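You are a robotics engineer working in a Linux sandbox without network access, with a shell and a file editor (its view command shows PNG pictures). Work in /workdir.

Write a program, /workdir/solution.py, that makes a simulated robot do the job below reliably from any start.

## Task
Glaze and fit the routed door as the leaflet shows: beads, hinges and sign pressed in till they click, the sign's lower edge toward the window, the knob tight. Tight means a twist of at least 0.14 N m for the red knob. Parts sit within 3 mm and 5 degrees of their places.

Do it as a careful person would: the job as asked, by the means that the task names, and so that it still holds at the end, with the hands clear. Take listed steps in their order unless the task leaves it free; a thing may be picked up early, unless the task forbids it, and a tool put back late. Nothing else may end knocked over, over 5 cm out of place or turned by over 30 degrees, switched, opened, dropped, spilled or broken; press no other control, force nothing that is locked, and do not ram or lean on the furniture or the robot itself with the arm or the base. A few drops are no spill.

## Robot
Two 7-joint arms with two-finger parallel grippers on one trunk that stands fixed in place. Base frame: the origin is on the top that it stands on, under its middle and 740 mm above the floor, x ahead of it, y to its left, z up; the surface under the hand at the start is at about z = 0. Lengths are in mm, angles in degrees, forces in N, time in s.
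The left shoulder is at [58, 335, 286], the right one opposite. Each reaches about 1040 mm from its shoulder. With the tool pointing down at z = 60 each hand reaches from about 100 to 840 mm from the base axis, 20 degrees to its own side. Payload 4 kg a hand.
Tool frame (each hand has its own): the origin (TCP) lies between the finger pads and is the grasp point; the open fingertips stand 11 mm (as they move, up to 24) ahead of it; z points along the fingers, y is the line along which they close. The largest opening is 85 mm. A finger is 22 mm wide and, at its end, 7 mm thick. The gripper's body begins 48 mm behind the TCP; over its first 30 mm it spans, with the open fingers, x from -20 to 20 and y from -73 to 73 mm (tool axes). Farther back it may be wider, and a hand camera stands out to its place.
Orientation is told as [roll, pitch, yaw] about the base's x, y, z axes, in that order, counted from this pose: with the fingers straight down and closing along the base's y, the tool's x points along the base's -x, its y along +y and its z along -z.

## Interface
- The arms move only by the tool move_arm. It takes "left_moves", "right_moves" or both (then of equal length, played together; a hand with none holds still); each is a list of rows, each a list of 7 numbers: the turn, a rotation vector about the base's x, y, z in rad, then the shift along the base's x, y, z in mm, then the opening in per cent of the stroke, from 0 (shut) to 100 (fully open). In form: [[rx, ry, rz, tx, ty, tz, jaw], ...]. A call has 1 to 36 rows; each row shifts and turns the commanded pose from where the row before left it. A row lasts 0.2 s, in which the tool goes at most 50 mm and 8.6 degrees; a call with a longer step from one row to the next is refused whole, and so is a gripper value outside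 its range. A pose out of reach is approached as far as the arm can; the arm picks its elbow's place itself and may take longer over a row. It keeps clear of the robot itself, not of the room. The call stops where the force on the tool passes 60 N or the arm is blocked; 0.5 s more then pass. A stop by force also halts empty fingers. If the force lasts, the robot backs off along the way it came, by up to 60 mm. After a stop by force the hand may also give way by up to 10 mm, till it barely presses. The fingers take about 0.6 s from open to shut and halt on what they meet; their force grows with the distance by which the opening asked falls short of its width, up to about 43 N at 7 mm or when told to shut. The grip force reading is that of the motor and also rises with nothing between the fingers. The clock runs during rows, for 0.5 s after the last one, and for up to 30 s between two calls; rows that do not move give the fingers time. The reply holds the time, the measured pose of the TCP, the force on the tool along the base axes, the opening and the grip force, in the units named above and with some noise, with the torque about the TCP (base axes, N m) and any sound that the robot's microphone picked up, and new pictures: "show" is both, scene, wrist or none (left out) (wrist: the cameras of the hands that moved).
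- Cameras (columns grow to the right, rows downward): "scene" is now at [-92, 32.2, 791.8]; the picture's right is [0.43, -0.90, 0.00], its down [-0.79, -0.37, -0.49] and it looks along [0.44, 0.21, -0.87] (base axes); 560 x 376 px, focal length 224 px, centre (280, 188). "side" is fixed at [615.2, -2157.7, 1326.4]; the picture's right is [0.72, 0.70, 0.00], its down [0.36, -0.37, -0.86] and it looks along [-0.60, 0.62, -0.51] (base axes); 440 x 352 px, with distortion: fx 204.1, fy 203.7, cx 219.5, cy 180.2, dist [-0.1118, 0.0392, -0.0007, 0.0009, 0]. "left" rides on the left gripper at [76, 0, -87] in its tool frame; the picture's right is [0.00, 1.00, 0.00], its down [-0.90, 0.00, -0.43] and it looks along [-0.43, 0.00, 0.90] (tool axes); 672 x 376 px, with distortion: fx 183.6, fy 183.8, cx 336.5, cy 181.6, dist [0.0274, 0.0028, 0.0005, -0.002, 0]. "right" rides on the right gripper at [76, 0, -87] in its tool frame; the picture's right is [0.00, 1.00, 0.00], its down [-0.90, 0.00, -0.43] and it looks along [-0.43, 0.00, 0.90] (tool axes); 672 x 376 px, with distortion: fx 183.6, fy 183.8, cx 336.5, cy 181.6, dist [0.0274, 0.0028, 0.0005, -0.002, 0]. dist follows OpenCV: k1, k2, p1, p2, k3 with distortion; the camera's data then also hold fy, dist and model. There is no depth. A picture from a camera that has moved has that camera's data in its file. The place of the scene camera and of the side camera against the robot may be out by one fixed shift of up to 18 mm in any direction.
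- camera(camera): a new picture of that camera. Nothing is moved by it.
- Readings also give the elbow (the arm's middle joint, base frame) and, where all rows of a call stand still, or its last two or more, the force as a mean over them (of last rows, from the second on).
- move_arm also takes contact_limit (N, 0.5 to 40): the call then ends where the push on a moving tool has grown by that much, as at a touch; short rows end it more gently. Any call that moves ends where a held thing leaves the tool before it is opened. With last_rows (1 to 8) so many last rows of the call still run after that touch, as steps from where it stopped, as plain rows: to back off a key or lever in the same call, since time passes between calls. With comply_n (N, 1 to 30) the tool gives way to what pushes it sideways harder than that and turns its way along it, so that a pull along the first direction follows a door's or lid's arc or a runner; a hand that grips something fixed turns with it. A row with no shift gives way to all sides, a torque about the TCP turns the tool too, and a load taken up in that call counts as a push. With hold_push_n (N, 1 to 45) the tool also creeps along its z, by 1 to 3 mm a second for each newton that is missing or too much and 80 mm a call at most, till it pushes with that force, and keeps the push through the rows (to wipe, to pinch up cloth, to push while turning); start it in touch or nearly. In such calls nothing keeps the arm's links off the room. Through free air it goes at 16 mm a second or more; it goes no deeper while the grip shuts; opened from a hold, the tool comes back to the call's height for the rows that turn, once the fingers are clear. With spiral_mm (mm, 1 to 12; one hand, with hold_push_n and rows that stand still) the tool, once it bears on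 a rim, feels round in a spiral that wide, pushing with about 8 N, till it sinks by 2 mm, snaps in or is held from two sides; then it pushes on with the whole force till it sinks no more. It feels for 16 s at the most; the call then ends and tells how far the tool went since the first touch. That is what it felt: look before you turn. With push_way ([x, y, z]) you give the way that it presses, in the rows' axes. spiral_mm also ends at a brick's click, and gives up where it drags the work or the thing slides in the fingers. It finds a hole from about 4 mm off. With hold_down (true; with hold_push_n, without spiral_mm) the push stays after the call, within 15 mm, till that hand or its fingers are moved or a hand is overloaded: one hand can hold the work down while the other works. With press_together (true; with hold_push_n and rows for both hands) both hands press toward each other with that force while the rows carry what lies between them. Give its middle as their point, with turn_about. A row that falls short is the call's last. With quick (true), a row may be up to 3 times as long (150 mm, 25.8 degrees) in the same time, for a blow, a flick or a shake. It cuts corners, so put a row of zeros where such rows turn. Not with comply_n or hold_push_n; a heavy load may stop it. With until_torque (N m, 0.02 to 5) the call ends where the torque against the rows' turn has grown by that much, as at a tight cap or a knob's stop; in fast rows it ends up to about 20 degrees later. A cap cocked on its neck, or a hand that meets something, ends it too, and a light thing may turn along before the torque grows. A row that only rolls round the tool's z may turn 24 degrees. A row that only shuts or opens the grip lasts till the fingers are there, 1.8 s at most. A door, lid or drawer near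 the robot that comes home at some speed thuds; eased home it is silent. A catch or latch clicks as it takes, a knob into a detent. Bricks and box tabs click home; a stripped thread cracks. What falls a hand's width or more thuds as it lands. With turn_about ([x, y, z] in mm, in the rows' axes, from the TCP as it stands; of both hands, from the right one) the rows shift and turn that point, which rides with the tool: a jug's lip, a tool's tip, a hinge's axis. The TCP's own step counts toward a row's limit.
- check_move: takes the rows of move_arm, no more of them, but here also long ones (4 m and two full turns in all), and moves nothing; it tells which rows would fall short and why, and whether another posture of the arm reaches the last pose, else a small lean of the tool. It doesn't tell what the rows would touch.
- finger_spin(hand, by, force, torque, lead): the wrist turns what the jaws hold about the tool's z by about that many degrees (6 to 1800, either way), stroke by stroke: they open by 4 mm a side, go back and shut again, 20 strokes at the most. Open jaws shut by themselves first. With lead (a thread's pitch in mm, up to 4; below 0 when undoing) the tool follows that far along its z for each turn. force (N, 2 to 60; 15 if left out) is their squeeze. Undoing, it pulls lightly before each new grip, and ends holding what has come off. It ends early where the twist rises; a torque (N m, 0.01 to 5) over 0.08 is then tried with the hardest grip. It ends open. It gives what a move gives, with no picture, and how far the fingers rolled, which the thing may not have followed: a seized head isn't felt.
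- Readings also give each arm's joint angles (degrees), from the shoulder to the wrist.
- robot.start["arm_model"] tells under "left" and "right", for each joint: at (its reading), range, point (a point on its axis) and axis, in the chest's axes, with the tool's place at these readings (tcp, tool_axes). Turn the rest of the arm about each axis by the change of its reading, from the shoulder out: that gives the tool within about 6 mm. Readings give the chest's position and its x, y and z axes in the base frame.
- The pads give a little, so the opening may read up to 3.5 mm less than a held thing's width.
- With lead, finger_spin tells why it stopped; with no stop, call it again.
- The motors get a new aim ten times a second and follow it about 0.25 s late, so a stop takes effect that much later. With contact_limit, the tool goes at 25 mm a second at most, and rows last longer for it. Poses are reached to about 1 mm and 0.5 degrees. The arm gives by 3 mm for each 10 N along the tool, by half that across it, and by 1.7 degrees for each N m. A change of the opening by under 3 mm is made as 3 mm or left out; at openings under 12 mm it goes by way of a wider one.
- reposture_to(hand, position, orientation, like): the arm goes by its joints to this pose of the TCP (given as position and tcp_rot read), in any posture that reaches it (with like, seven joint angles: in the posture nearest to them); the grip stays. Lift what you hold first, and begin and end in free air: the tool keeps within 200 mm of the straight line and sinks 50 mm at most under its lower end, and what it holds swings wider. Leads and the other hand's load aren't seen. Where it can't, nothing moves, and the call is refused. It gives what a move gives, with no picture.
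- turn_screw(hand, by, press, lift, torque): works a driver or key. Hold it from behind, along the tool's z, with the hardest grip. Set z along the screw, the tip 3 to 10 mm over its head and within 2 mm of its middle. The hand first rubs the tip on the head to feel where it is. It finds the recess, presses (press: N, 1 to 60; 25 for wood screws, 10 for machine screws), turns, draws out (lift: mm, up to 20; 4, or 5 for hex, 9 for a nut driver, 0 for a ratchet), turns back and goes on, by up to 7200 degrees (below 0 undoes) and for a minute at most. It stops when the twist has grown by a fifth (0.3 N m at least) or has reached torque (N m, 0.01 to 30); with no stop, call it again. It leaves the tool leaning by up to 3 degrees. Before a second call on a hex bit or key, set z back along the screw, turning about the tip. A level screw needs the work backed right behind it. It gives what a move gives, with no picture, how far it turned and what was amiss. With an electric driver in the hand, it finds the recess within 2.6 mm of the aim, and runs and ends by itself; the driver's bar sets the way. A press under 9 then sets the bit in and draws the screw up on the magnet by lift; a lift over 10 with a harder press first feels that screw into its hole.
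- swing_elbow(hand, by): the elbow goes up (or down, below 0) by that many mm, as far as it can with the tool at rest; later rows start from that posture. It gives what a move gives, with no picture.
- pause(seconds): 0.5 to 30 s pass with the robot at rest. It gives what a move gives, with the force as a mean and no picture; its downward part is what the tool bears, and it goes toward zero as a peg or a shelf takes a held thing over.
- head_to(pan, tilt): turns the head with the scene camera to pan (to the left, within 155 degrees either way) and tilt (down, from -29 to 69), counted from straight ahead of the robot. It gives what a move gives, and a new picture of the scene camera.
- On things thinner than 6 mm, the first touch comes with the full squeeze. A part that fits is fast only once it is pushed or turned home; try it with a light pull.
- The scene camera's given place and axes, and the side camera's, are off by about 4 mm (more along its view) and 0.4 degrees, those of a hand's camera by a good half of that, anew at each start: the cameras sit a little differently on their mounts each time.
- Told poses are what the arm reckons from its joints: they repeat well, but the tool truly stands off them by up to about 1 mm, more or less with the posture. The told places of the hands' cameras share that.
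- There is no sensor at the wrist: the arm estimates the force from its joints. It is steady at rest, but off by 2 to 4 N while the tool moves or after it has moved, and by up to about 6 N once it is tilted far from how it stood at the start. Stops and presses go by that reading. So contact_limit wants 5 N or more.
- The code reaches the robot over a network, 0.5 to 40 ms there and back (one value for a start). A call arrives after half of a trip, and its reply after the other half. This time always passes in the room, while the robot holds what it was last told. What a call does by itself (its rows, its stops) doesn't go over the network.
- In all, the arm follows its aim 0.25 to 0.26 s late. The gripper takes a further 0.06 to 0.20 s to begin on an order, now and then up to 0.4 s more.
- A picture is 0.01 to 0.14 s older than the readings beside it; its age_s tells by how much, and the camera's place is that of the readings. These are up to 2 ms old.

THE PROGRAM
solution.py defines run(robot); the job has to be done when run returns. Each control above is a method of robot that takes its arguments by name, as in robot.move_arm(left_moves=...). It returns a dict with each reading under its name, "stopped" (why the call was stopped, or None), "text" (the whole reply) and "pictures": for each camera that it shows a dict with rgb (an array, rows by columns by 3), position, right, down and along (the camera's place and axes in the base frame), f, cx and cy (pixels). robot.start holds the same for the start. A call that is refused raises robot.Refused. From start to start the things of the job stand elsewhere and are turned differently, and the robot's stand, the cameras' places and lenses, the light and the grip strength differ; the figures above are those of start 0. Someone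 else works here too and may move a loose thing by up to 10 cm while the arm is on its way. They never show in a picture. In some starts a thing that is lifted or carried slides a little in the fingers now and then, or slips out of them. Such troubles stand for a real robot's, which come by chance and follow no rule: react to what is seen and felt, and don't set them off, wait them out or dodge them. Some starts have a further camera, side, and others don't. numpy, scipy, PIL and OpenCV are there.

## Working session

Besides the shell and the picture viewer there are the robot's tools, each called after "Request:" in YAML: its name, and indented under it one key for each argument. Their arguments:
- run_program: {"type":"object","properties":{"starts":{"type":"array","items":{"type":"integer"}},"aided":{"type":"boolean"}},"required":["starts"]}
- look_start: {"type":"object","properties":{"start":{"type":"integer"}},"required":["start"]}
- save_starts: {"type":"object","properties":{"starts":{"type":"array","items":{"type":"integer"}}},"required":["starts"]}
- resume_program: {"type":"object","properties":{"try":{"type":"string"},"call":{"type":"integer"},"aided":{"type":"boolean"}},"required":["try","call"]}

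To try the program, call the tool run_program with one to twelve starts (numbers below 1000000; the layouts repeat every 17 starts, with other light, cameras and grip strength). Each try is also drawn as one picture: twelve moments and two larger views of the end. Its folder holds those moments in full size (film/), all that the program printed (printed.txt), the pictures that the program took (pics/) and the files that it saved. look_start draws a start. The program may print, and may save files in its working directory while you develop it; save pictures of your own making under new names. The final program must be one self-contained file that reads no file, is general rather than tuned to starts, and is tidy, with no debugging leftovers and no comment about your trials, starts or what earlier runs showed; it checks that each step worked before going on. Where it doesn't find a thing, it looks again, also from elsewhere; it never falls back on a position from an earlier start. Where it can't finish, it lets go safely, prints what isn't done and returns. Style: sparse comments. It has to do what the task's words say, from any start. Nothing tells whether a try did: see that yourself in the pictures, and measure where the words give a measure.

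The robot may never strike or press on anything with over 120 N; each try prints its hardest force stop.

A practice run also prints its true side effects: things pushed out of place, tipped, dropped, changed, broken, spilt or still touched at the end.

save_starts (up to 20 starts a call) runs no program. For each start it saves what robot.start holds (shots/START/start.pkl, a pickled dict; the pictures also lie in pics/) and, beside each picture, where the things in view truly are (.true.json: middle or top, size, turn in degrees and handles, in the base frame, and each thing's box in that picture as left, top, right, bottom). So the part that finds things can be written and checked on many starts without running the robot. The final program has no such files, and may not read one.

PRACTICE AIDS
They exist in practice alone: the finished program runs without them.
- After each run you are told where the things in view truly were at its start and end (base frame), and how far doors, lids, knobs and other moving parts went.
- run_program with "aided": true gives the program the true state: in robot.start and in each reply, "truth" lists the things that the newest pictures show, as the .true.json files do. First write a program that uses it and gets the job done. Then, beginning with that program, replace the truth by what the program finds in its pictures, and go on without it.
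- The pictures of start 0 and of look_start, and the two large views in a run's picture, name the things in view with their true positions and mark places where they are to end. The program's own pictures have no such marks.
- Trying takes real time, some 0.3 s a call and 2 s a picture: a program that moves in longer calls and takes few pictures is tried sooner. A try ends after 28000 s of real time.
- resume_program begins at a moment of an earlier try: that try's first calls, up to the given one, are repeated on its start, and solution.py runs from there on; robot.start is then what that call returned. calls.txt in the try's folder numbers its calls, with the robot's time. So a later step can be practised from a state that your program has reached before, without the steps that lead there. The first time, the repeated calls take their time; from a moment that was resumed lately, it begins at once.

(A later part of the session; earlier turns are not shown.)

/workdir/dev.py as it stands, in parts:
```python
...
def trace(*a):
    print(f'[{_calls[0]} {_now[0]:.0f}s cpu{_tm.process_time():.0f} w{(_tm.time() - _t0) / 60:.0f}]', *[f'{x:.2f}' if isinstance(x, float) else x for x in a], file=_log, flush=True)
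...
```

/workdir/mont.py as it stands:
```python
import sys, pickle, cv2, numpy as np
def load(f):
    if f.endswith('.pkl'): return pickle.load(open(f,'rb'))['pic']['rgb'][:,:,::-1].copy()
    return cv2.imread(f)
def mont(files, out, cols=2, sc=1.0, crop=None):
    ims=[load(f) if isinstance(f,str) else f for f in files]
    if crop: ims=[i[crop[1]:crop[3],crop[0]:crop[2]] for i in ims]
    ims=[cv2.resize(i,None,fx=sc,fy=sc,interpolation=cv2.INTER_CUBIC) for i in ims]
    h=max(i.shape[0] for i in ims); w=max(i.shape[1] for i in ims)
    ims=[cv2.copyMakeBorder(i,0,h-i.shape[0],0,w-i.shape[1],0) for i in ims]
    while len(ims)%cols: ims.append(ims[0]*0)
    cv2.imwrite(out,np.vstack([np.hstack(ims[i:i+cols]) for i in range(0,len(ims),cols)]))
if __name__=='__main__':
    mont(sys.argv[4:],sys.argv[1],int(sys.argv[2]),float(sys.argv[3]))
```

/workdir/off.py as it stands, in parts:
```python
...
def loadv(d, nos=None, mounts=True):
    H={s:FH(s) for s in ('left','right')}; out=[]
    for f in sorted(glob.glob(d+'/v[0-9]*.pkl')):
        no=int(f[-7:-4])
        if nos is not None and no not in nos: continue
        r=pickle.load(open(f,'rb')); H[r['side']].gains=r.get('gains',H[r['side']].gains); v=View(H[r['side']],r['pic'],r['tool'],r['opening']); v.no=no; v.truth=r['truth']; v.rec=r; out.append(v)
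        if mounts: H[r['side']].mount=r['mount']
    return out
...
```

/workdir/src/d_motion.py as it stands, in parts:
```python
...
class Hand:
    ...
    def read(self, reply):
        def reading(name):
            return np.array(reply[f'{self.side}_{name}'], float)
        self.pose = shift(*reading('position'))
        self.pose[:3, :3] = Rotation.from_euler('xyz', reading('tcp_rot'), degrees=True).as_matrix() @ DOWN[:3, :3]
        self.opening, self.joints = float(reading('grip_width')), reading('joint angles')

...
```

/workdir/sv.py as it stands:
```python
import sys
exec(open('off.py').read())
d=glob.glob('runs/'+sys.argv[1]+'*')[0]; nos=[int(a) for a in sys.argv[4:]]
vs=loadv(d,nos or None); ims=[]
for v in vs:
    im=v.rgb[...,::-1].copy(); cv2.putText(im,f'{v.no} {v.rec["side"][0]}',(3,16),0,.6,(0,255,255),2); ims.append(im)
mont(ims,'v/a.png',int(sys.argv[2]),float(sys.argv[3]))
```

```bash
cd /workdir; cat > tr.py <<'EOF'
import sys,re,glob
# tr.py RUN START [from-step [to-step]] : condensed trace
f=glob.glob(f'runs/{sys.argv[1]}_start{sys.argv[2]}/trace.txt')[0]
a=int(sys.argv[3]) if len(sys.argv)>3 else -1; b=int(sys.argv[4]) if len(sys.argv)>4 else 99
step=-1; last=None; n=0; out=[]
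for l in open(f):
    l=l.rstrip(); m=re.search(r'STEP (\d+)',l)
    if m: step=int(m.group(1))
    if not a<=step<=b: continue
    l=re.sub(r'^\[(\d+) (\d+)s cpu\d+ w\d+\]',r'\1',l); l=re.sub(r' +',' ',l).replace('[ ','[').replace(' ]',']')
    m=re.match(r'\d+ check (\w+ \[.*?\] lean \S+).*?(\(row.*|refused|$)',l)
    if m:
        key=m.group(1)
        if key==last: n+=1; out[-1]=re.sub(r' x\d+$','',out[-1])+f' x{n}'; continue
        last=key; n=1; l=l.split()[0]+' check '+key+' '+m.group(2).replace('(1 is at the shoulder)','').replace('another posture of the arm reaches the last pose','OTHER')[:110]
    else: last=None
    out.append(l[:200])
print('\n'.join(out))
EOF
python3 tr.py 019 0; echo; python3 tr.py 019 1 1
```

```text
20 calibrated right [0.07 0.71 -2.72 -0.1 -0.01 -0.03] door [350.14 210.07 0.22 -0. -0. -0.14] leaflets [array([174.72, -43.97, 3.09]), array([186.08, -863.95, -2.91])] walls [402, 623]
22 joints right [200. -573. 300.] [85. 4. 152. 111. -2. 72. -112.]
33 joints left [404. 221. 123.] [-27. 42. -68. 117. 49. 56. 53.]
34 calibrated left [4.2 -1.28 3.28 0.12 -0.23 -0.08] door [350.93 209.88 0.22 -0.01 -0.01 -0.13] leaflets [array([173.93, -43.81, 3.09]), array([185.15, -863.79, -2.91])] walls [401, 623]
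34 STEP 0 pane
36 joints left [248. 632. 141.] [-104. 38. -67. 116. 43. 56. 74.]
39 joints left [93. 542. 140.] [-148. 30. -88. 139. 41. 49. 89.]
42 joints left [214. 513. 141.] [-110. 25. -76. 135. 35. 45. 68.]
43 found pane [212.71 521.63 8.44] [0.89 -9.89 5.6] like 0.93 [11, 12, 13]
43 pick left cost 3.42 lean 15.21 offset 0 fits True
46 pregrasp 14 [-0.67 0.17 0.19 0.08 0.08 -0.07] like 0.94 0.96
49 shut 66.10 off [0.24 0.74 0.69]
52 in hand 15 [-0.01 0.01 -0.41] like 0.96 0.96
52 door [-0.09 0.14 -0.07] 0.07
53 at [0.43 0.15 0.96 -0. -0.2 -0.06] stopped in row 10 (left hand): the force
53 at [0.43 0.15 0.96 -0. -0.2 -0.06] stopped in row 10 (left hand): the force
60 touch 0.10
60 secure pane 0.10 False
61 STEP 1 long bead
70 found long bead [381.66 -11.09 8.5] [-0. -0. -1.76] like 0.86 [16, 17, 18]
70 pick left cost 0.09 lean 0.00 offset 0 fits True
73 pregrasp 19 [-0.19 -0.17 0.06 -0. 0. 0.05] like 0.89 0.90
76 shut 10.90 off [-0.33 -0.08 0.26]
78 TROUBLE the long bead slipped out of the left hand
87 found long bead [392.24 173.83 32.51] [0. -0. 76.85] like 0.83 [20, 21, 22]
87 pick left cost 0.11 lean 0.00 offset 0 fits True
90 pregrasp 23 [-4.27 0.11 0.01 -0. -0.03 0.02] like 0.79 0.83
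93 shut 10.90 off [-0.01 -0.22 -0.5]
96 in hand 24 [-0. 0.01 6.52] like 0.87 0.93
96 door [-0.21 0.14 -0.07] 0.07
97 at [-0.04 0.47 -4.23 -0.1 0. -0.24] stopped in row 12 (left hand): the force
97 at [-0.04 0.47 -4.23 -0.1 0. -0.24] stopped in row 12 (left hand): the force
99 >> heard: snap
99 at [0.06 0.72 -5.53 0. 0. 0.26] stopped in row 9 (left hand): the force
101 STEP 2 long bead
110 found long bead [380.21 -44.02 8.51] [-0. 0. -2.25] like 0.87 [25, 26, 27]
110 pick left cost 2.26 lean 0.00 offset -16 fits True
113 pregrasp 28 [0.14 0.35 0.02 -0. -0.06 -0.09] like 0.89 0.90
116 shut 10.90 off [-0.25 -0.24 0.21]
119 in hand 29 [-0. 0.04 1.24] like 0.88 0.90
119 door [-0.57 -0.33 0.02] 0.08
120 at [0.61 1.93 6.89 0. 0. -0.05] stopped in row 6 (left hand): the force
121 >> the left tool went since the first touch: [1.4, -0.7, -5.8]
121 at [0.26 3.46 -0.48 0. 1.2 -0.15] stopped in row 3 (left hand): it sank an
121 at [0.26 3.46 -0.48 0. 1.2 -0.15] stopped in row 3 (left hand): it sank an
123 >> heard: snap
123 at [0.07 0.31 -0.94 -0.1 -0.1 -0.15] stopped in row 9 (left hand): the force
125 STEP 3 short bead
128 joints left [254. -40. 128.] [22. 47. -67. 106. 49. 63. 52.]
131 joints left [192. 129. 127.] [-2. 33. -80. 136. 46. 48. 49.]
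134 joints left [143. 16. 127.] [27. 38. -70. 122. 46. 53. 36.]
135 found short bead [146.69 15.1 5.5] [89.34 12.73 12.73] like 0.88 [30, 31, 32]
135 pick left cost 14.79 lean 6.00 offset 34 fits False
137 joints left [186. 27. 72.] [19. 47. -65. 125. 54. 46. 45.]
138 pregrasp 33 [0.09 0.16 -0.1 -0. -0.04 -0.19] like 0.95 0.95
141 shut 16.80 off [-0.4 0.44 0.03]
141 handover [370. 0. 95.] offset 0 pitch 6.00
144 in hand 34 [0. 0.01 8.41] like 0.89 0.91
146 joints right [325. -59. 160.] [140. -42. 112. 139. -31. 8. 8.]
149 pregrasp 36 [-3.43 -0.29 2.29 -0.01 -0.01 0.37] like 0.78 0.81
152 shut 10.90 off [-0.3 0.31 0.02]
156 joints left [200. 572. 300.] [-136. 27. -104. 109. 26. 80. -35.]
157 check right [347.62 299.05 77.71] lean 6.00 (row 10: joint 1 at its end ; short by 9.0 mm and 5.0 degrees; OTHER) x8
165 check right [353.27 299.03 77.71] lean 6.00 (row 4: joint 1 at its end ; short by 10.0 mm and 2.0 degrees; OTHER) x8
172 set down
173 check right [346.7 86.86 79.71] lean 6.00 (row 16: joint 1 at its end ; short by 4.0 mm and 7.0 degrees; OTHER) x8
180 set down
181 check right [351.97 85.42 79.71] lean 6.00 (row 7: joint 1 at its end ; short by 5.0 mm and 3.0 degrees; OTHER) x8
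188 set down
189 check right [352.36 86.83 79.71] lean 6.00 (row 6: joint 1 at its end ; short by 11.0 mm and 6.0 degrees; OTHER) x8
196 set down
197 check right [351.98 88.25 79.71] lean 6.00 (row 7: joint 1 at its end ; short by 10.0 mm and 7.0 degrees; OTHER) x8
204 set down
205 check right [347.09 88.27 79.71] lean 6.00 (row 14: joint 1 at its end ; short by 4.0 mm and 6.0 degrees; OTHER) x8
212 set down
213 check right [316.7 86.99 79.71] lean 6.00 (row 15: joint 1 at its end ; short by 4.0 mm and 5.0 degrees; OTHER) x8
220 set down
221 check right [321.97 85.55 79.71] lean 6.00 (row 7: joint 1 at its end ; short by 7.0 mm and 4.0 degrees; OTHER) x8
228 set down
229 check right [322.36 86.96 79.71] lean 6.00 (row 6: joint 1 at its end ; short by 15.0 mm and 7.0 degrees; OTHER) x8
236 TROUBLE found no way on with the part in hand
237 check right [347.62 299.05 77.71] lean 6.00 (row 10: joint 1 at its end ; short by 9.0 mm and 5.0 degrees; OTHER) x8
245 check right [353.27 299.03 77.71] lean 6.00 (row 4: joint 1 at its end ; short by 10.0 mm and 2.0 degrees; OTHER) x8
252 set down
253 check right [346.7 86.86 79.71] lean 6.00 (row 16: joint 1 at its end ; short by 4.0 mm and 7.0 degrees; OTHER) x8
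260 set down
261 check right [351.97 85.42 79.71] lean 6.00 (row 7: joint 1 at its end ; short by 5.0 mm and 3.0 degrees; OTHER) x8
268 set down
269 check right [352.36 86.83 79.71] lean 6.00 (row 6: joint 1 at its end ; short by 11.0 mm and 6.0 degrees; OTHER) x8
276 set down
277 check right [351.98 88.25 79.71] lean 6.00 (row 7: joint 1 at its end ; short by 10.0 mm and 7.0 degrees; OTHER) x8
284 set down
285 check right [347.09 88.27 79.71] lean 6.00 (row 14: joint 1 at its end ; short by 4.0 mm and 6.0 degrees; OTHER) x8
292 set down
293 check right [316.7 86.99 79.71] lean 6.00 (row 15: joint 1 at its end ; short by 4.0 mm and 5.0 degrees; OTHER) x8
300 set down
301 check right [321.97 85.55 79.71] lean 6.00 (row 7: joint 1 at its end ; short by 7.0 mm and 4.0 degrees; OTHER) x8
308 set down
309 check right [322.36 86.96 79.71] lean 6.00 (row 6: joint 1 at its end ; short by 15.0 mm and 7.0 degrees; OTHER) x8
316 TROUBLE found no way on with the part in hand
317 check right [347.62 299.05 77.71] lean 6.00 (row 10: joint 1 at its end ; short by 9.0 mm and 5.0 degrees; OTHER) x8
325 check right [353.27 299.03 77.71] lean 6.00 (row 4: joint 1 at its end ; short by 10.0 mm and 2.0 degrees; OTHER) x8
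332 set down
333 check right [346.7 86.86 79.71] lean 6.00 (row 16: joint 1 at its end ; short by 4.0 mm and 7.0 degrees; OTHER) x8
340 set down
341 check right [351.97 85.42 79.71] lean 6.00 (row 7: joint 1 at its end ; short by 5.0 mm and 3.0 degrees; OTHER) x8
348 set down
349 check right [352.36 86.83 79.71] lean 6.00 (row 6: joint 1 at its end ; short by 11.0 mm and 6.0 degrees; OTHER) x8
356 set down
357 GUARD

64 STEP 1 long bead
73 found long bead [245.25 120.73 8.49] [-0. 0. 2.05] like 0.82 [16, 17, 18]
73 pick right cost 1.48 lean 6.00 offset 0 fits True
77 joints right [252. 120. 80.] [32. 57. -60. 91. 48. 63. 80.]
78 pregrasp 19 [-0.63 0.25 0.12 0. -0.02 0.09] like 0.92 0.93
81 shut 11.20 off [-0.09 -0.01 -0.04]
84 in hand 20 [-0. -0.02 0.7] like 0.64 0.64
84 door [0.63 0.26 -0.04] 0.09
85 at [-0.07 0.66 0.62 -0. -0.3 -0.01] stopped in row 9 (right hand): the force
85 at [-0.07 0.66 0.62 -0. -0.3 -0.01] stopped in row 9 (right hand): the force
88 >> the right tool went since the first touch: [1.8, 0.7, 0.0]
88 at [1.48 -1.69 -2.27 0.1 -0.4 -0.09]
88 at [1.48 -1.69 -2.27 0.1 -0.4 -0.09]
91 at [-0.5 -1.47 -2.61 -0.5 0.4 -0.06] stopped in row 20 (right hand): the forc
91 at [-0.5 -1.47 -2.61 -0.5 0.4 -0.06] stopped in row 20 (right hand): the forc
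98 touch -0.02
101 END
```

```bash
cd /workdir; python3 sv.py 019_start1/ 2 1 18 19 20; python3 tr.py 019 2 2; echo; python3 tr.py 019 3 1 | grep -v "joints"
```

```text
84 STEP 2 long bead
93 found long bead [389.93 -35.53 8.5] [0. 0. -0.28] like 0.86 [21, 22, 23]
93 pick left cost 2.55 lean 0.00 offset 16 fits True
96 pregrasp 24 [0.22 -0.37 0.07 -0. -0.02 -0.08] like 0.88 0.87
99 shut 0.00 off [0.35 0.04 -0.43]
101 TROUBLE the grip on the long bead failed
119 found long bead [322.71 22.95 8.5] [-0. 0. 0.53] like 0.85 [28, 29, 30]
119 pick left cost 2.06 lean 0.00 offset 16 fits True
122 pregrasp 31 [-0.15 0.08 0.14 -0. -0. 0.06] like 0.91 0.91
125 shut 11.00 off [-0.34 0.09 -0.37]
128 in hand 32 [-0. 0.03 1.46] like 0.82 0.84
128 door [-0.08 -0.19 -0.08] 0.06
129 at [-0.32 0.57 2.09 0. 0.1 -0.] stopped in row 9 (left hand): the force
129 at [-0.32 0.57 2.09 0. 0.1 -0.] stopped in row 9 (left hand): the force
131 >> heard: snap
131 at [0.13 -0.28 -0.63 -0.1 0. -0.] stopped in row 9 (left hand): the force
133 STEP 3 short bead
144 found short bead [461.13 -170.57 5.5] [89.38 12.35 12.35] like 0.91 [33, 34, 35]
144 pick right cost 14.76 lean 6.00 offset -34 fits False
147 pregrasp 36 [-0.16 -0.09 -0.1 -0. -0.04 -0.14] like 0.93 0.93
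150 shut 16.70 off [-0.88 0.61 -0.39]
150 handover [370. 0. 95.] offset 0 pitch 6.00
153 in hand 37 [-0. 0.02 1.85] like 0.92 0.92
158 pregrasp 39 [-0.86 1.34 0.9 0. -0.01 -0.46] like 0.75 0.87
161 shut 10.60 off [-0.26 0.09 -0.51]
168 in hand 40 [-0. 0.01 -0.58] like 0.80 0.80
168 door [-0.58 0.03 0.01] 0.06
169 at [-0.25 1.48 -0.47 -0. -0.2 -0.31] stopped in row 12 (left hand): the force
169 at [-0.25 1.48 -0.47 -0. -0.2 -0.31] stopped in row 12 (left hand): the force
172 >> the left tool went since the first touch: [0.7, -4.0, -0.3]
172 at [-1.65 3.94 -2.28 -0.3 0. -0.34]
172 at [-1.65 3.94 -2.28 -0.3 0. -0.34]
175 at [-0.44 2.01 -2.69 0.4 0.2 0.53] stopped in row 12 (left hand): the force
175 at [-0.44 2.01 -2.69 0.4 0.2 0.53] stopped in row 12 (left hand): the force
182 touch -0.30
185 END

61 STEP 1 long bead
70 found long bead [363.51 99.27 8.5] [-0. -0. 173.78] like 0.85 [16, 17, 18]
70 pick left cost 0.07 lean 0.00 offset 0 fits True
73 pregrasp 19 [-0.09 -0.14 0.11 -0. -0. -0.05] like 0.90 0.89
76 shut 11.20 off [0.55 0.13 0.01]
79 in hand 20 [0. -0.03 0.64] like 0.85 0.86
79 door [0.3 -0.07 -0.] 0.05
80 at [0.54 1.26 5.59 0.1 0.3 0.05] stopped in row 7 (left hand): the force
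81 >> the left tool went since the first touch: [1.3, -1.0, -3.2]
81 at [-0.2 -0.32 2.2 -0.1 -0.5 0.45] stopped in row 3 (left hand): it sank an
81 at [-0.2 -0.32 2.2 -0.1 -0.5 0.45] stopped in row 3 (left hand): it sank an
83 >> heard: snap
83 at [-0.07 0.27 -2.51 -0.1 0.1 -0.05] stopped in row 13 (left hand): the force
85 STEP 2 long bead
94 found long bead [355.94 0.8 8.5] [0. -0. 10.01] like 0.86 [21, 22, 23]
94 pick right cost 3.93 lean 6.00 offset 0 fits True
99 pregrasp 24 [0. 0. 0. -0. 0. 0.] like 0.00 0.00
99 TROUBLE the long bead has moved
119 found long bead [347.13 100.21 8.5] [-0. -0. 13.39] like 0.86 [28, 29, 30]
119 pick right cost 3.15 lean 0.00 offset -16 fits True
124 pregrasp 31 [-0.81 0.42 0.09 -0. 0.02 -0.01] like 0.87 0.90
127 shut 11.20 off [-0.02 -0.02 -0.32]
130 in hand 32 [-0. -0.02 10.03] like 0.78 0.87
130 door [-0.72 0. -0.02] 0.06
131 at [-0.08 1.94 5.62 -0.2 0. -0.14] stopped in row 7 (right hand): the force
132 >> the right tool went since the first touch: [-2.1, -1.9, -2.1]
132 at [1.72 -0.4 2.03 0.8 1.1 -0.15]
132 at [1.72 -0.4 2.03 0.8 1.1 -0.15]
134 >> heard: snap
134 at [-0.19 -0.58 -2.58 0. 0. 0.26] stopped in row 18 (right hand): the forc
136 STEP 3 short bead
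145 found short bead [486.44 8.25 5.5] [70.07 68.04 68.04] like 0.87 [33, 34, 35]
145 pick right cost 14.41 lean 6.00 offset -34 fits False
148 pregrasp 36 [-0.13 0.33 -0. 0.01 -0.01 -0.03] like 0.92 0.94
151 shut 16.80 off [0.67 0.56 -0.44]
151 handover [370. 0. 95.] offset 0 pitch 6.00
154 in hand 37 [0. 0. 23.56] like 0.51 0.63
159 pregrasp 39 [-0.23 0. -0.05 0. 0. -0.01] like 0.00 0.00
160 TROUBLE the short bead has moved
160 set down
164 TROUBLE the short bead slipped out of the right hand
185 found short bead [299.54 87.95 5.5] [6.66 124.12 124.12] like 0.89 [43, 44, 45]
185 pick right cost 15.31 lean 6.00 offset 34 fits False
190 pregrasp 46 [0.08 0.31 -0.05 0. -0.03 -0.03] like 0.93 0.92
193 shut 17.10 off [0.11 -0.26 -0.67]
193 handover [370. 0. 95.] offset 0 pitch 6.00
196 in hand 47 [0. -0.01 2.6] like 0.90 0.92
201 pregrasp 49 [0.04 0.15 0.52 -0.01 0.02 -0.51] like 0.82 0.82
204 shut 11.20 off [-0.08 -0.42 0.13]
211 in hand 50 [-0. 0.01 2.26] like 0.76 0.77
211 door [0.21 0.54 0.17] 0.07
212 at [-0.28 1.12 0.66 0.1 -0. -0.09] stopped in row 12 (left hand): the force
212 at [-0.28 1.12 0.66 0.1 -0. -0.09] stopped in row 12 (left hand): the force
214 >> heard: snap
214 at [-0.83 0.82 -2.74 0.1 0.1 -0.19] stopped in row 11 (left hand): the force
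216 STEP 4 short bead
225 found short bead [278.43 -76.89 5.5] [87.6 24.3 24.3] like 0.89 [51, 52, 53]
225 pick left cost 15.42 lean 0.00 offset 34 fits False
228 pregrasp 54 [-0.14 0.39 0.02 0. 0.08 0.16] like 0.92 0.91
231 shut 17.10 off [-0.49 -0.17 -0.08]
231 handover [370. 0. 95.] offset -16 pitch 0.00
234 in hand 55 [-0. -0. 0.32] like 0.93 0.93
239 pregrasp 57 [-2.18 0.81 3.01 0. 0. 0.24] like 0.81 0.82
242 shut 11.20 off [-0.61 0.88 0.25]
249 in hand 58 [0. -0.01 0.05] like 0.83 0.83
249 door [0.16 -1.47 -0.13] 0.10
250 at [0.33 1.73 12.23 -0.1 -0.3 0.22] stopped in row 9 (right hand): the force
251 >> the right tool went since the first touch: [-0.8, 0.7, -8.3]
251 at [0.48 2.8 1.38 0.28 -2.6 -0.87] stopped in row 3 (right hand): it sank a
251 at [0.48 2.8 1.38 0.28 -2.6 -0.87] stopped in row 3 (right hand): it sank a
254 at [0.29 1.04 -2.65 0.3 -0. -0.08] stopped in row 18 (right hand): the forc
254 at [0.29 1.04 -2.65 0.3 -0. -0.08] stopped in row 18 (right hand): the forc
261 touch 9.90
261 secure short bead 9.90 False
273 found short bead [349.1 221.13 33.02] [-0.17 -10.85 -0.06] like 0.81 [59, 60, 61]
273 pick left cost 0.54 lean 4.86 offset 0 fits True
276 pregrasp 62 [0.52 -0.01 -0.02 0. 0.01 0.3] like 0.83 0.83
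279 shut 10.80 off [0.31 0.48 -0.36]
282 in hand 63 [0. -0.01 0.99] like 0.82 0.82
282 door [-0.09 0.61 -0.02] 0.10
283 at [0.3 1.43 17.31 0.1 0.1 0.13] stopped in row 6 (left hand): the force
284 >> the left tool went since the first touch: [-1.8, 0.5, -8.8]
284 at [-0.17 1.85 7.44 0.09 -2.3 -0.47] stopped in row 3 (left hand): it sank an
284 at [-0.17 1.85 7.44 0.09 -2.3 -0.47] stopped in row 3 (left hand): it sank an
286 in hand 64 [0. -0.02 -5.27] like 0.78 0.75
286 door [0.01 0.3 -0.02] 0.08
287 at [1.17 1.59 8.91 0. 0. -0.04] stopped in row 9 (left hand): the force
288 >> the left tool went since the first touch: [1.7, 2.5, -0.9]
288 at [2.88 4. 6.33 -0.2 0.4 -0.02]
288 at [2.88 4. 6.33 -0.2 0.4 -0.02]
291 at [5.25 0.23 -2.11 -0.1 -0.6 0.37] stopped in row 12 (left hand): the force
291 at [5.25 0.23 -2.11 -0.1 -0.6 0.37] stopped in row 12 (left hand): the force
298 touch 9.40
298 secure short bead 9.40 False
308 found short bead [348.86 220.61 32.3] [-0.68 -11.27 0.31] like 0.78 [65, 66, 67]
308 pick left cost 0.55 lean 5.32 offset 0 fits True
311 pregrasp 68 [0.74 0.03 -0.01 -0. -0.01 0.2] like 0.81 0.81
314 shut 10.80 off [-0.15 0.6 0.03]
317 in hand 69 [0. 0. 1.6] like 0.79 0.82
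317 door [0.91 0.26 0.09] 0.10
318 at [0.05 1.04 7.68 0. 0. -0.13] stopped in row 10 (left hand): the force
319 >> the left tool went since the first touch: [2.5, 1.7, -0.6]
319 at [2.5 2.84 4.79 0.2 0.1 1.65]
319 at [2.5 2.84 4.79 0.2 0.1 1.65]
322 at [1.74 -0.98 -4.33 -0.1 -0.2 -0.82] stopped in row 12 (left hand): the force
322 at [1.74 -0.98 -4.33 -0.1 -0.2 -0.82] stopped in row 12 (left hand): the force
329 touch 9.50
329 secure short bead 9.50 False
339 found short bead [350.14 219.78 32.06] [-0.78 -11.48 -0.79] like 0.79 [70, 71, 72]
339 pick left cost 0.56 lean 5.53 offset 0 fits True
342 pregrasp 73 [0.54 0.32 -0.02 0. -0.01 0.07] like 0.81 0.81
345 shut 10.80 off [0.17 0.37 -0.29]
348 in hand 74 [0. -0.01 5.77] like 0.76 0.85
348 door [-0.25 -0.88 0.02] 0.09
349 at [-0.1 1.38 10.11 0.1 -0.2 -0.06] stopped in row 10 (left hand): the force
350 >> the left tool went since the first touch: [-0.9, 0.6, -6.0]
350 at [-0.16 1.39 0.65 -0.4 -1.5 0.09] stopped in row 3 (left hand): it sank an
350 at [-0.16 1.39 0.65 -0.4 -1.5 0.09] stopped in row 3 (left hand): it sank an
353 at [1.05 -0.37 -7.8 -0. -0.3 -0.25] stopped in row 12 (left hand): the force
353 at [1.05 -0.37 -7.8 -0. -0.3 -0.25] stopped in row 12 (left hand): the force
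360 touch 9.40
360 secure short bead 9.40 False
370 found short bead [358.43 219.35 33.88] [-18.37 2.09 178.96] like 0.79 [75, 76, 77]
370 pick left cost 0.57 lean 5.87 offset 0 fits True
373 pregrasp 78 [-0.24 0.31 -0.02 0. -0. 0.11] like 0.82 0.81
376 shut 11.20 off [-0.33 -1.07 -0.3]
379 in hand 79 [0. -0.01 0.36] like 0.83 0.83
379 door [0.28 -0.11 -0.07] 0.10
380 at [0.46 0.49 0.12 -0.1 0.1 -0.17] stopped in row 12 (left hand): the force
380 at [0.46 0.49 0.12 -0.1 0.1 -0.17] stopped in row 12 (left hand): the force
383 >> the left tool went since the first touch: [-1.9, 4.5, -0.6]
383 at [-1.49 4.4 -2.59 -0.4 -0.2 0.96]
383 at [-1.49 4.4 -2.59 -0.4 -0.2 0.96]
386 at [-1.53 5.74 -6.38 0.3 0.1 0.59] stopped in row 15 (left hand): the force
386 at [-1.53 5.74 -6.38 0.3 0.1 0.59] stopped in row 15 (left hand): the force
393 touch -0.30
396 ENDTraceback (most recent call last):
  File "/workdir/sv.py", line 7, in <module>
    mont(ims,'v/a.png',int(sys.argv[2]),float(sys.argv[3]))
    ~~~~^^^^^^^^^^^^^^^^^^^^^^^^^^^^^^^^^^^^^^^^^^^^^^^^^^^
  File "/workdir/mont.py", line 9, in mont
    h=max(i.shape[0] for i in ims); w=max(i.shape[1] for i in ims)
ValueError: max() iterable argument is empty
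```

View /workdir/v/a.png

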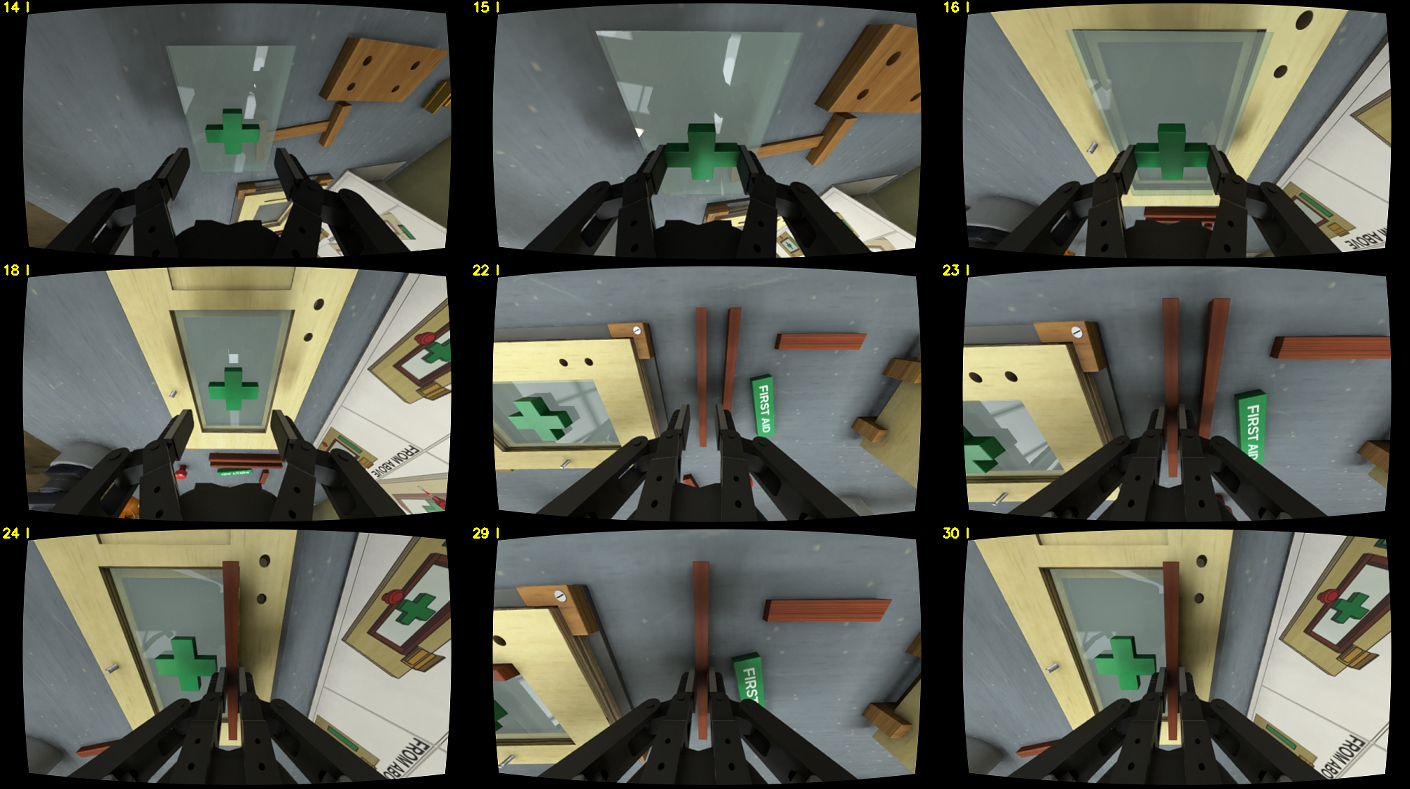

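```bash
cd /workdir; cat > sv.py <<'EOF'
import sys
exec(open('off.py').read())
# sv.py cols scale RUN_START:no,no ...
ims=[]
for spec in sys.argv[3:]:
    d,nos=spec.split(':'); r,s=d.split('_')
    for v in loadv(f'runs/{r}_start{s}',[int(a) for a in nos.split(',')]):
        im=v.rgb[...,::-1].copy(); cv2.putText(im,f'{s}/{v.no} {v.rec["side"][0]}',(3,16),0,.6,(0,255,255),2); ims.append(im)
mont(ims,'v/a.png',int(sys.argv[1]),float(sys.argv[2]))
EOF
python3 sv.py 3 0.7 019_1:19,20 019_2:24,40 019_3:32,37,58,59,63
```

```text
(no output)
```

View /workdir/v/a.png

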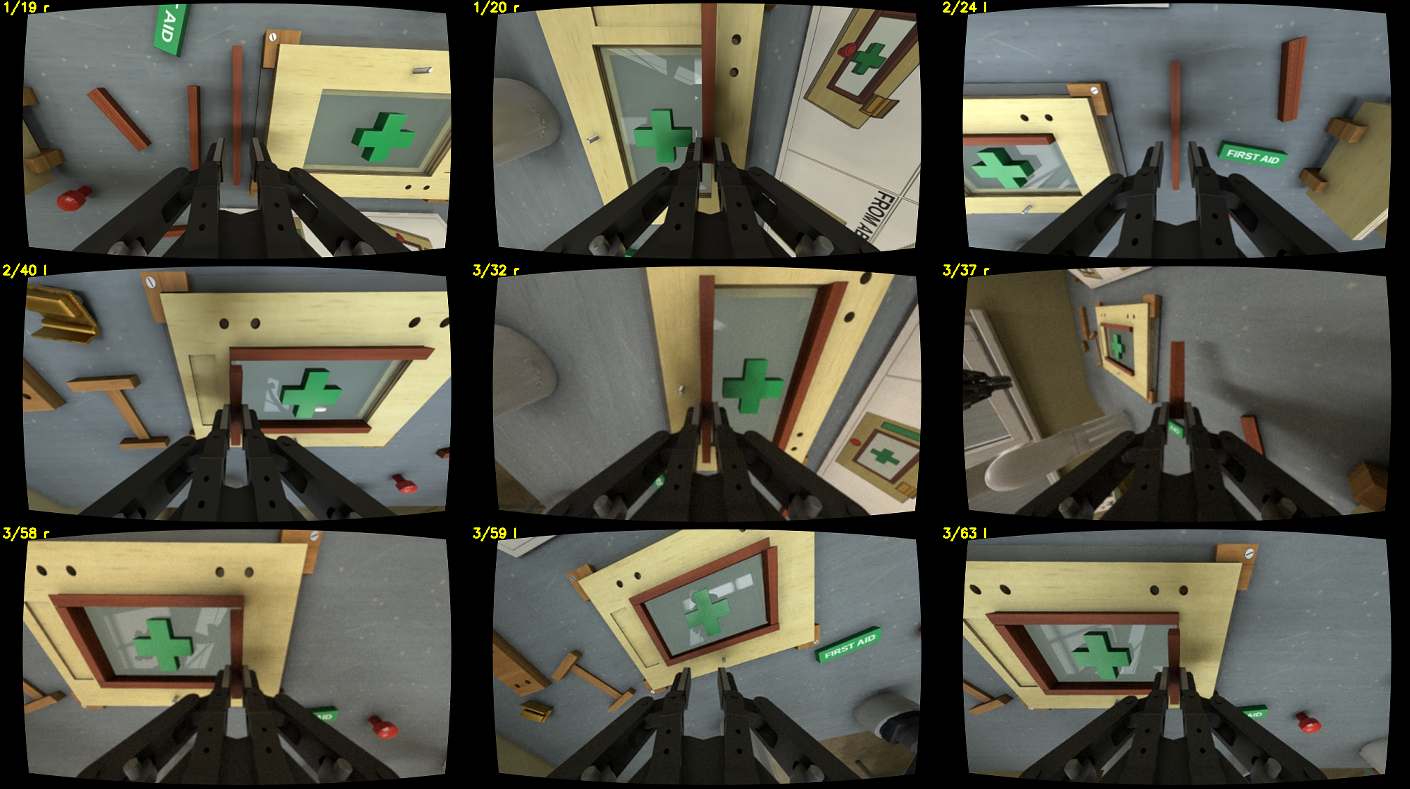

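```bash
cd /workdir; python3 tr.py 019 6 0 | awk '!s[$0]++' | cut -c1-150 | grep -v " door \| shut \|pregrasp" | head -90
```

```text
36 STEP 0 pane
37 check left [247.5 573.06 110.49] lean 14.00 (row 10: joint 1, 7 at its end ; short by 11.0 mm and 1.0 degrees; OTHER) x8
46 joints left [293. 535. 119.] [-175. -38. -119. 116. -26. 56. 150.]
49 joints left [121. 504. 161.] [-165. -16. -95. 137. -4. 47. 154.]
52 joints left [221. 435. 136.] [-152. -26. -106. 133. -19. 51. 140.]
53 found pane [192.49 439.24 11.11] [-4.29 -6.09 87.04] like 0.88 [11, 12, 13]
53 pick left cost 9.68 lean 23.57 offset 0 fits True
54 check left [186.04 463.45 77.23] lean 23.57 (row 15: joint 1 at its end ; short by 2.0 mm and 4.0 degrees; OTHER) x8
61 pick left cost 9.68 lean 23.57 offset 0 fits True
62 check left [186.04 463.45 77.23] lean 23.57 (row 15: joint 1 at its end ; short by 2.0 mm and 4.0 degrees; OTHER) x8
69 pick left cost 9.78 lean 17.43 offset 0 fits True
71 joints left [210. 438. 80.] [-153. -52. -96. 138. -45. 55. 93.]
72 TROUBLE the pane has moved
73 check left [247.85 572.3 100.39] lean 14.00 (row 11: joint 1 at its end ; short by 11.0 mm and 5.0 degrees; OTHER) x8
82 joints left [293. 536. 108.] [-175. -40. -118. 117. -29. 55. 152.]
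85 joints left [120. 504. 151.] [-168. -20. -96. 138. -9. 45. 159.]
88 joints left [221. 435. 126.] [-153. -29. -106. 134. -23. 50. 144.]
90 check left [197.52 595.88 105.53] lean 14.00 (row 4: joint 1, 7 at its end ; short by 32.0 mm and 4.0 degrees; OTHER) x8
98 check left [156.41 602.27 111.65] lean 14.00 (row 5: joint 1 at its end ; short by 30.0 mm and 6.0 degrees; OTHER) x8
106 check left [137.96 608.77 102.36] lean 14.00 (row 4: joint 1, 7 at its end ; short by 7.0 mm and 2.0 degrees; OTHER) x8
115 joints left [243. 558. 114.] [-175. -46. -103. 121. -38. 59. 173.]
117 check left [71.06 526.95 156.48] lean 14.00 (row 3: joint 1, 7 at its end ; short by 36.0 mm and 1.0 degrees; OTHER) x8
125 check left [179.6 603.09 103.78] lean 14.00 (row 2: joint 1, 7 at its end ; short by 19.0 mm and 6.0 degrees; OTHER) x8
133 check left [234.39 575.87 102.56] lean 14.00 (row 2: joint 1, 7 at its end ; short by 11.0 mm and 5.0 degrees; OTHER) x8
143 joints left [223. 403. 153.] [-166. -60. -63. 138. -42. 95. -52.]
145 check left [223.16 578.69 109.86] lean 14.00 (row 3: joint 1 at its end ; short by 7.0 mm and 0.0 degrees; OTHER) x8
154 joints left [209. 372. 143.] [-151. -64. -63. 138. -40. 91. -46.]
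156 check left [266.81 537.43 103.62] lean 14.00 (row 6: joint 1 at its end ; short by 21.0 mm and 1.0 degrees; OTHER) x8
166 joints left [230. 579. 103.] [-175. -62. -99. 112. -36. 69. 151.]
169 joints left [93. 488. 176.] [-160. -40. -82. 135. -14. 57. 151.]
172 joints left [199. 459. 121.] [-156. -52. -97. 128. -30. 65. 140.]
173 found pane [142.73 463.03 7.87] [-5.16 -4.98 94.45] like 0.93 [21, 22, 23]
173 pick left cost 8.94 lean 25.14 offset 0 fits True
174 check left [133.39 488.18 73.29] lean 25.14 (row 11: joint 1 at its end ; short by 3.0 mm and 4.0 degrees; OTHER) x8
181 pick left cost 8.94 lean 25.14 offset 0 fits True
182 check left [133.39 488.18 73.29] lean 25.14 (row 11: joint 1 at its end ; short by 3.0 mm and 4.0 degrees; OTHER) x8
189 TROUBLE the pane could not be reached
191 joints left [318. -7. 127.] [-90. -44. -114. 105. -45. 62. 132.]
194 joints left [202. 130. 127.] [-69. -28. -100. 136. -40. 47. 138.]
197 joints left [194. 7. 127.] [-67. -39. -107. 118. -45. 58. 124.]
200 joints left [297. -31. 127.] [-86. -45. -113. 103. -46. 64. 128.]
203 joints left [181. 106. 127.] [-63. -30. -99. 134. -41. 49. 132.]
206 joints left [174. -17. 127.] [-64. -40. -108. 116. -46. 59. 119.]
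208 check left [202.05 594.16 110.48] lean 14.00 (row 14: joint 1, 7 at its end ; short by 19.0 mm and 1.0 degrees; OTHER) x8
216 check left [142.49 607.06 107.31] lean 14.00 (row 11: joint 1 at its end ; short by 4.0 mm and 1.0 degrees; OTHER) x7
231 found pane [142.72 462.51 7.49] [-3.33 -4.12 94.47] like 0.89 [30, 31, 32]
231 pick left cost 9.06 lean 24.12 offset 0 fits True
240 in hand 34 [-0. 0.01 0.04] like 0.89 0.89
241 at [-0.47 0.1 -0.12 0.09 -0.1 0.12] stopped in row 10 (left hand): the force
248 touch -0.70
248 secure pane -0.70 False
249 STEP 1 long bead
258 found long bead [370.12 19.88 8.5] [-0. 0. -0.73] like 0.87 [35, 36, 37]
258 pick left cost 0.00 lean 0.00 offset 0 fits True
267 in hand 39 [0. 0.02 9.03] like 0.84 0.89
268 at [0.53 0.68 3.75 -0. 0.1 0.24] stopped in row 8 (left hand): the force
271 >> the left tool went since the first touch: [-2.7, 0.3, -0.9]
271 at [-0.23 1.76 -2.43 -1.6 -0.21 0.54] stopped in row 3 (left hand): it sank an
274 at [0.12 0.55 -2.54 -0.3 -0.1 0.04] stopped in row 12 (left hand): the force
281 touch 1.00
282 >> heard: snap
282 secure long bead -0.20 True
283 STEP 2 long bead
292 found long bead [358.9 -33.62 8.5] [-0. 0. 171.79] like 0.86 [40, 41, 42]
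292 pick left cost 2.30 lean 0.00 offset 16 fits True
301 in hand 44 [-0. 0.04 -0.41] like 0.85 0.85
302 at [-0.05 0.78 4.92 0.1 -0.1 0.13] stopped in row 8 (left hand): the force
305 >> the left tool went since the first touch: [5.2, 2.5, -1.4]
305 at [-2.33 5.19 -3.77 0.71 -0.39 1.73] stopped in row 3 (left hand): it sank an
308 at [-0.89 0.28 -2.35 -0.4 -0. 0.03] stopped in row 11 (left hand): the force
315 touch 1.10
316 >> heard: snap
316 secure long bead -0.30 True
317 STEP 3 short bead
328 found short bead [378.12 -125.18 5.5] [57.66 84.89 84.89] like 0.89 [45, 46, 47]
328 pick right cost 14.32 lean 6.00 offset -34 fits False
334 handover [370. 0. 95.] offset 0 pitch 6.00
337 in hand 49 [0. 0.01 -0.] like 0.92 0.92
352 in hand 52 [-0. 0.01 1.15] like 0.83 0.84
353 at [-0.42 1.2 -0.82 0.2 0.1 -0.15] stopped in row 12 (left hand): the force
356 >> the left tool went since the first touch: [2.2, 1.8, -0.1]
356 at [-2.53 -1.14 -2.01 0.1 -0.3 0.34] stopped in row 3 (left hand): it sank an
359 at [-0.73 0.21 -2.11 0. -0.1 0.03] stopped in row 11 (left hand): the force
366 touch -0.50
369 joints left [200. 573. 300.] [28. -19. 69. 112. 18. 76. -24.]
369 END
```

```bash
cd /workdir; python3 tr.py 019 15 1 | awk '!s[$0]++' | cut -c1-150 | grep -v " door \| shut \|pregrasp\|set down" | head -75
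```

```text
61 STEP 1 long bead
70 found long bead [164.68 317.49 5.5] [83.39 40.05 40.05] like 0.90 [16, 17, 18]
70 pick right cost 19.05 lean 0.00 offset 56 fits False
78 handover [300. 70. 95.] offset 0 pitch 0.00
81 in hand 20 [0. 0. -0.26] like 0.93 0.93
93 joints right [258. -132. 300.] [127. -15. 68. 112. 14. 74. 12.]
96 in hand 23 [0. -0.03 -0.34] like 0.89 0.88
97 at [0.26 0.71 1.07 0. -0.1 0.28] stopped in row 9 (left hand): the force
99 >> heard: snap
99 at [0.37 1.11 -2.33 0.1 -0.2 -0.22] stopped in row 11 (left hand): the force
101 STEP 2 long bead
110 found long bead [145.93 13.65 8.5] [0. -0. 145.82] like 0.86 [24, 25, 26]
110 pick left cost 2.82 lean 6.00 offset -16 fits True
110 pick left cost 2.82 lean 6.00 offset 16 fits True
110 pick left cost 2.85 lean 6.00 offset 0 fits True
118 TROUBLE the long bead slipped out of the left hand
127 found long bead [169.1 47.56 8.12] [21.06 106.32 122.35] like 0.93 [28, 29, 30]
127 pick left cost 16.21 lean 7.98 offset 56 fits False
127 pick left cost 16.48 lean 7.98 offset 36 fits False
127 pick left cost 16.65 lean 9.85 offset 56 fits False
133 handover [300. 140. 95.] offset 0 pitch 0.00
135 joints left [356. 151. 106.] [-49. 55. -62. 133. 5. 14. -4.]
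136 in hand 32 [-0. 0. -3.38] like 0.89 0.89
138 >> the right upper arm leant on something, up to 64 N
138 >> hardest press of base, trunk or arm so far: 62 N
138 TROUBLE the right hand was stopped: stopped in row 15 (right hand): the arm was blocked (upper arm on something outside); the commanded pose is no
138 handover [300. 140. 95.] offset 0 pitch 0.00
140 >> the right upper arm leant on something, up to 18 N
140 >> hardest press of base, trunk or arm so far: 62 N
140 joints right [259. -132. 300.] [122. -12. 66. 112. 12. 73. -45.]
142 >> hardest press of base, trunk or arm so far: 62 N
142 joints left [356. 151. 106.] [-49. 55. -62. 133. 5. 14. -4.]
143 >> hardest press of base, trunk or arm so far: 62 N
143 in hand 33 [-0. 0. -3.38] like 0.88 0.87
145 >> the right upper arm leant on something, up to 61 N
145 >> hardest press of base, trunk or arm so far: 62 N
145 TROUBLE the right hand was stopped: stopped in row 9 (right hand): the arm was blocked (upper arm on something outside); the commanded pose is now
145 handover [300. 140. 95.] offset 0 pitch 0.00
147 >> the right upper arm leant on something, up to 14 N
147 >> hardest press of base, trunk or arm so far: 62 N
147 joints right [259. -132. 300.] [117. -10. 64. 112. 10. 73. -72.]
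149 >> hardest press of base, trunk or arm so far: 62 N
149 joints left [356. 151. 106.] [-49. 55. -62. 133. 5. 14. -4.]
150 >> hardest press of base, trunk or arm so far: 62 N
150 in hand 34 [-0. 0. -3.4] like 0.89 0.88
152 >> the right upper arm leant on something, up to 113 N
152 >> hardest press of base, trunk or arm so far: 110 N
152 TROUBLE the right hand was stopped: stopped in row 8 (right hand): the arm was blocked (upper arm on something outside); the commanded pose is now
152 handover [300. 140. 95.] offset 0 pitch 0.00
154 >> the right upper arm leant on something, up to 25 N
154 >> hardest press of base, trunk or arm so far: 110 N
154 joints right [259. -132. 300.] [118. -11. 64. 112. 10. 73. -73.]
156 >> hardest press of base, trunk or arm so far: 110 N
156 joints left [356. 151. 106.] [-49. 55. -62. 133. 5. 14. -4.]
157 >> hardest press of base, trunk or arm so far: 110 N
157 in hand 35 [-0. 0. -3.38] like 0.89 0.88
159 >> the right upper arm leant on something, up to 60 N
159 >> hardest press of base, trunk or arm so far: 110 N
159 TROUBLE the right hand was stopped: stopped in row 8 (right hand): the arm was blocked (upper arm on something outside); the commanded pose is now
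159 handover [300. 140. 95.] offset 0 pitch 0.00
161 >> the right upper arm leant on something, up to 16 N
161 >> hardest press of base, trunk or arm so far: 110 N
161 joints right [258. -132. 299.] [120. -12. 65. 112. 11. 73. -74.]
163 >> hardest press of base, trunk or arm so far: 110 N
163 joints left [356. 151. 106.] [-49. 55. -62. 133. 5. 14. -4.]
164 >> hardest press of base, trunk or arm so far: 110 N
164 in hand 36 [-0. 0. -3.38] like 0.88 0.88
166 >> the right upper arm leant on something, up to 83 N
166 >> hardest press of base, trunk or arm so far: 110 N
166 TROUBLE the right hand was stopped: stopped in row 8 (right hand): the arm was blocked (upper arm on something outside); the commanded pose is now
166 handover [300. 140. 95.] offset 0 pitch 0.00
168 >> the right upper arm leant on something, up to 8 N
168 >> hardest press of base, trunk or arm so far: 110 N
168 joints right [259. -133. 299.] [146. 13. 118. 112. -12. 74. -39.]
170 >> hardest press of base, trunk or arm so far: 110 N
```

```bash
cd /workdir; head -c 900 runs/019_start15/trace.txt; ls runs/019_start15/film | head -20; python3 - <<'EOF'
import pickle, numpy as np
np.set_printoptions(precision=2,suppress=True,linewidth=170)
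for s in (0,15):
    st=pickle.load(open(f'/workdir/shots/{s}/start.pkl','rb'))
    for side in ('left','right'):
        m=st['arm_model'][side]; print(s,side,m['at'],st[side+'_elbow'],st[side+'_position'])
        if s==0: print(np.c_[m['point'],m['axis']], m['tcp'])
EOF
python3 -c "
from mont import mont
import cv2,glob
f=sorted(glob.glob('/workdir/shots/15/pics/*side.png'))+sorted(glob.glob('/workdir/shots/15/pics/*scene.png'))+sorted(glob.glob('/workdir/runs/019_start15/film/*'))[4:6]
print(f); mont([cv2.imread(x) for x in f],'/workdir/v/a.png',2,1.0)"
```

```text
[8 8s cpu1 w0]    joints left [200. 573. 300.] [  10.   -9.   63.  112.    8.   73. -130.]
[20 24s cpu2 w1] calibrated right [-1.39  1.86 -0.2  -0.    0.03 -0.09] door [324.93 183.98   0.15  -0.01   0.01 -44.98] leaflets [array([148.22, -81.77,  -0.1 ])] walls [390, 630]
[22 28s cpu2 w1]    joints right [ 259. -132.  299.] [ 120.  -11.   66.  112.   10.   73. -133.]
[34 48s cpu3 w1] calibrated left [ 1.22 -1.39  1.76  0.12  0.06 -0.08] door [325.31 183.66   0.15  -0.01   0.   -45.04] leaflets [array([147.82, -81.64,  -0.04])] walls [390, 630]
[34 48s cpu3 w1] STEP 0 pane
[43 59s cpu4 w1] found pane [711.02 298.67   7.87] [  9.48  -4.97 122.31] like 0.95 [11, 12, 13]
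[43 59s cpu5 w1] pick left cost 0.78 lean 2.78 offset 0 fits True
[46 62s cpu5 w1] pregrasp 14 [-0.64 -0.01  0.18  0.02  0.07 -0.1 ] like 0.94 0.94
[49 67s cpu5 w2] shut 66.00 off [ 0.38  0.29 -0.21]
[52 72s cpu5 w2] in hand 00_0s.png
01_24s.png
02_53s.png
03_76s.png
04_99s.png
05_128s.png
06_162s.png
07_208s.png
08_261s.png
09_328s.png
10_411s.png
11_498s.png
0 left [-18.85, 23.99, 27.43, 78.77, -11.02, 79.77, -133.85] [223.2, 392.1, 668.9] [441.9, 610.4, 303.0]
[[  60.    330.   -128.3     0.      0.     -1.  ]
 [  58.3   335.1     0.     -0.32    0.95    0.  ]
 [ 137.1   368.8   192.2     0.38    0.13    0.91]
 [ 222.5   391.9   383.3    -0.69    0.7     0.19]
 [ 368.9   535.4   345.4     0.68    0.71   -0.18]
 [ 441.3   610.5   326.7    -0.72    0.69   -0.  ]
 [ 441.7   610.5   159.3     0.      0.     -1.  ]] [441.9, 610.5, 17.2]
0 right [52.26, 25.04, 4.11, 76.47, -1.84, 78.53, 131.86] [173.1, -191.9, 666.9] [373.8, 42.0, 294.5]
[[  60.   -330.   -128.3     0.      0.      1.  ]
 [  64.3  -333.3     0.     -0.79    0.61    0.  ]
 [ 123.8  -266.8   190.6    -0.26   -0.33   -0.91]
 [ 173.5  -192.1   381.     -0.75    0.66   -0.03]
 [ 305.    -35.7   339.5    -0.65   -0.73    0.2 ]
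 [ 374.1    41.8   318.4    -0.75    0.67    0.  ]
 [ 373.8    42.1   151.      0.     -0.      1.  ]] [373.7, 42.3, 8.9]
15 left [14.53, 12.27, 39.41, 89.52, -7.9, 81.02, -154.51] [152.0, 313.0, 695.9] [435.4, 440.2, 336.8]
15 right [43.38, 20.67, -1.91, 88.03, 0.7, 71.32, 134.62] [172.2, -231.9, 680.0] [375.7, -15.4, 269.5]
['/workdir/shots/15/pics/000_side.png', '/workdir/shots/15/pics/000_scene.png', '/workdir/runs/019_start15/film/04_99s.png', '/workdir/runs/019_start15/film/05_128s.png']
```

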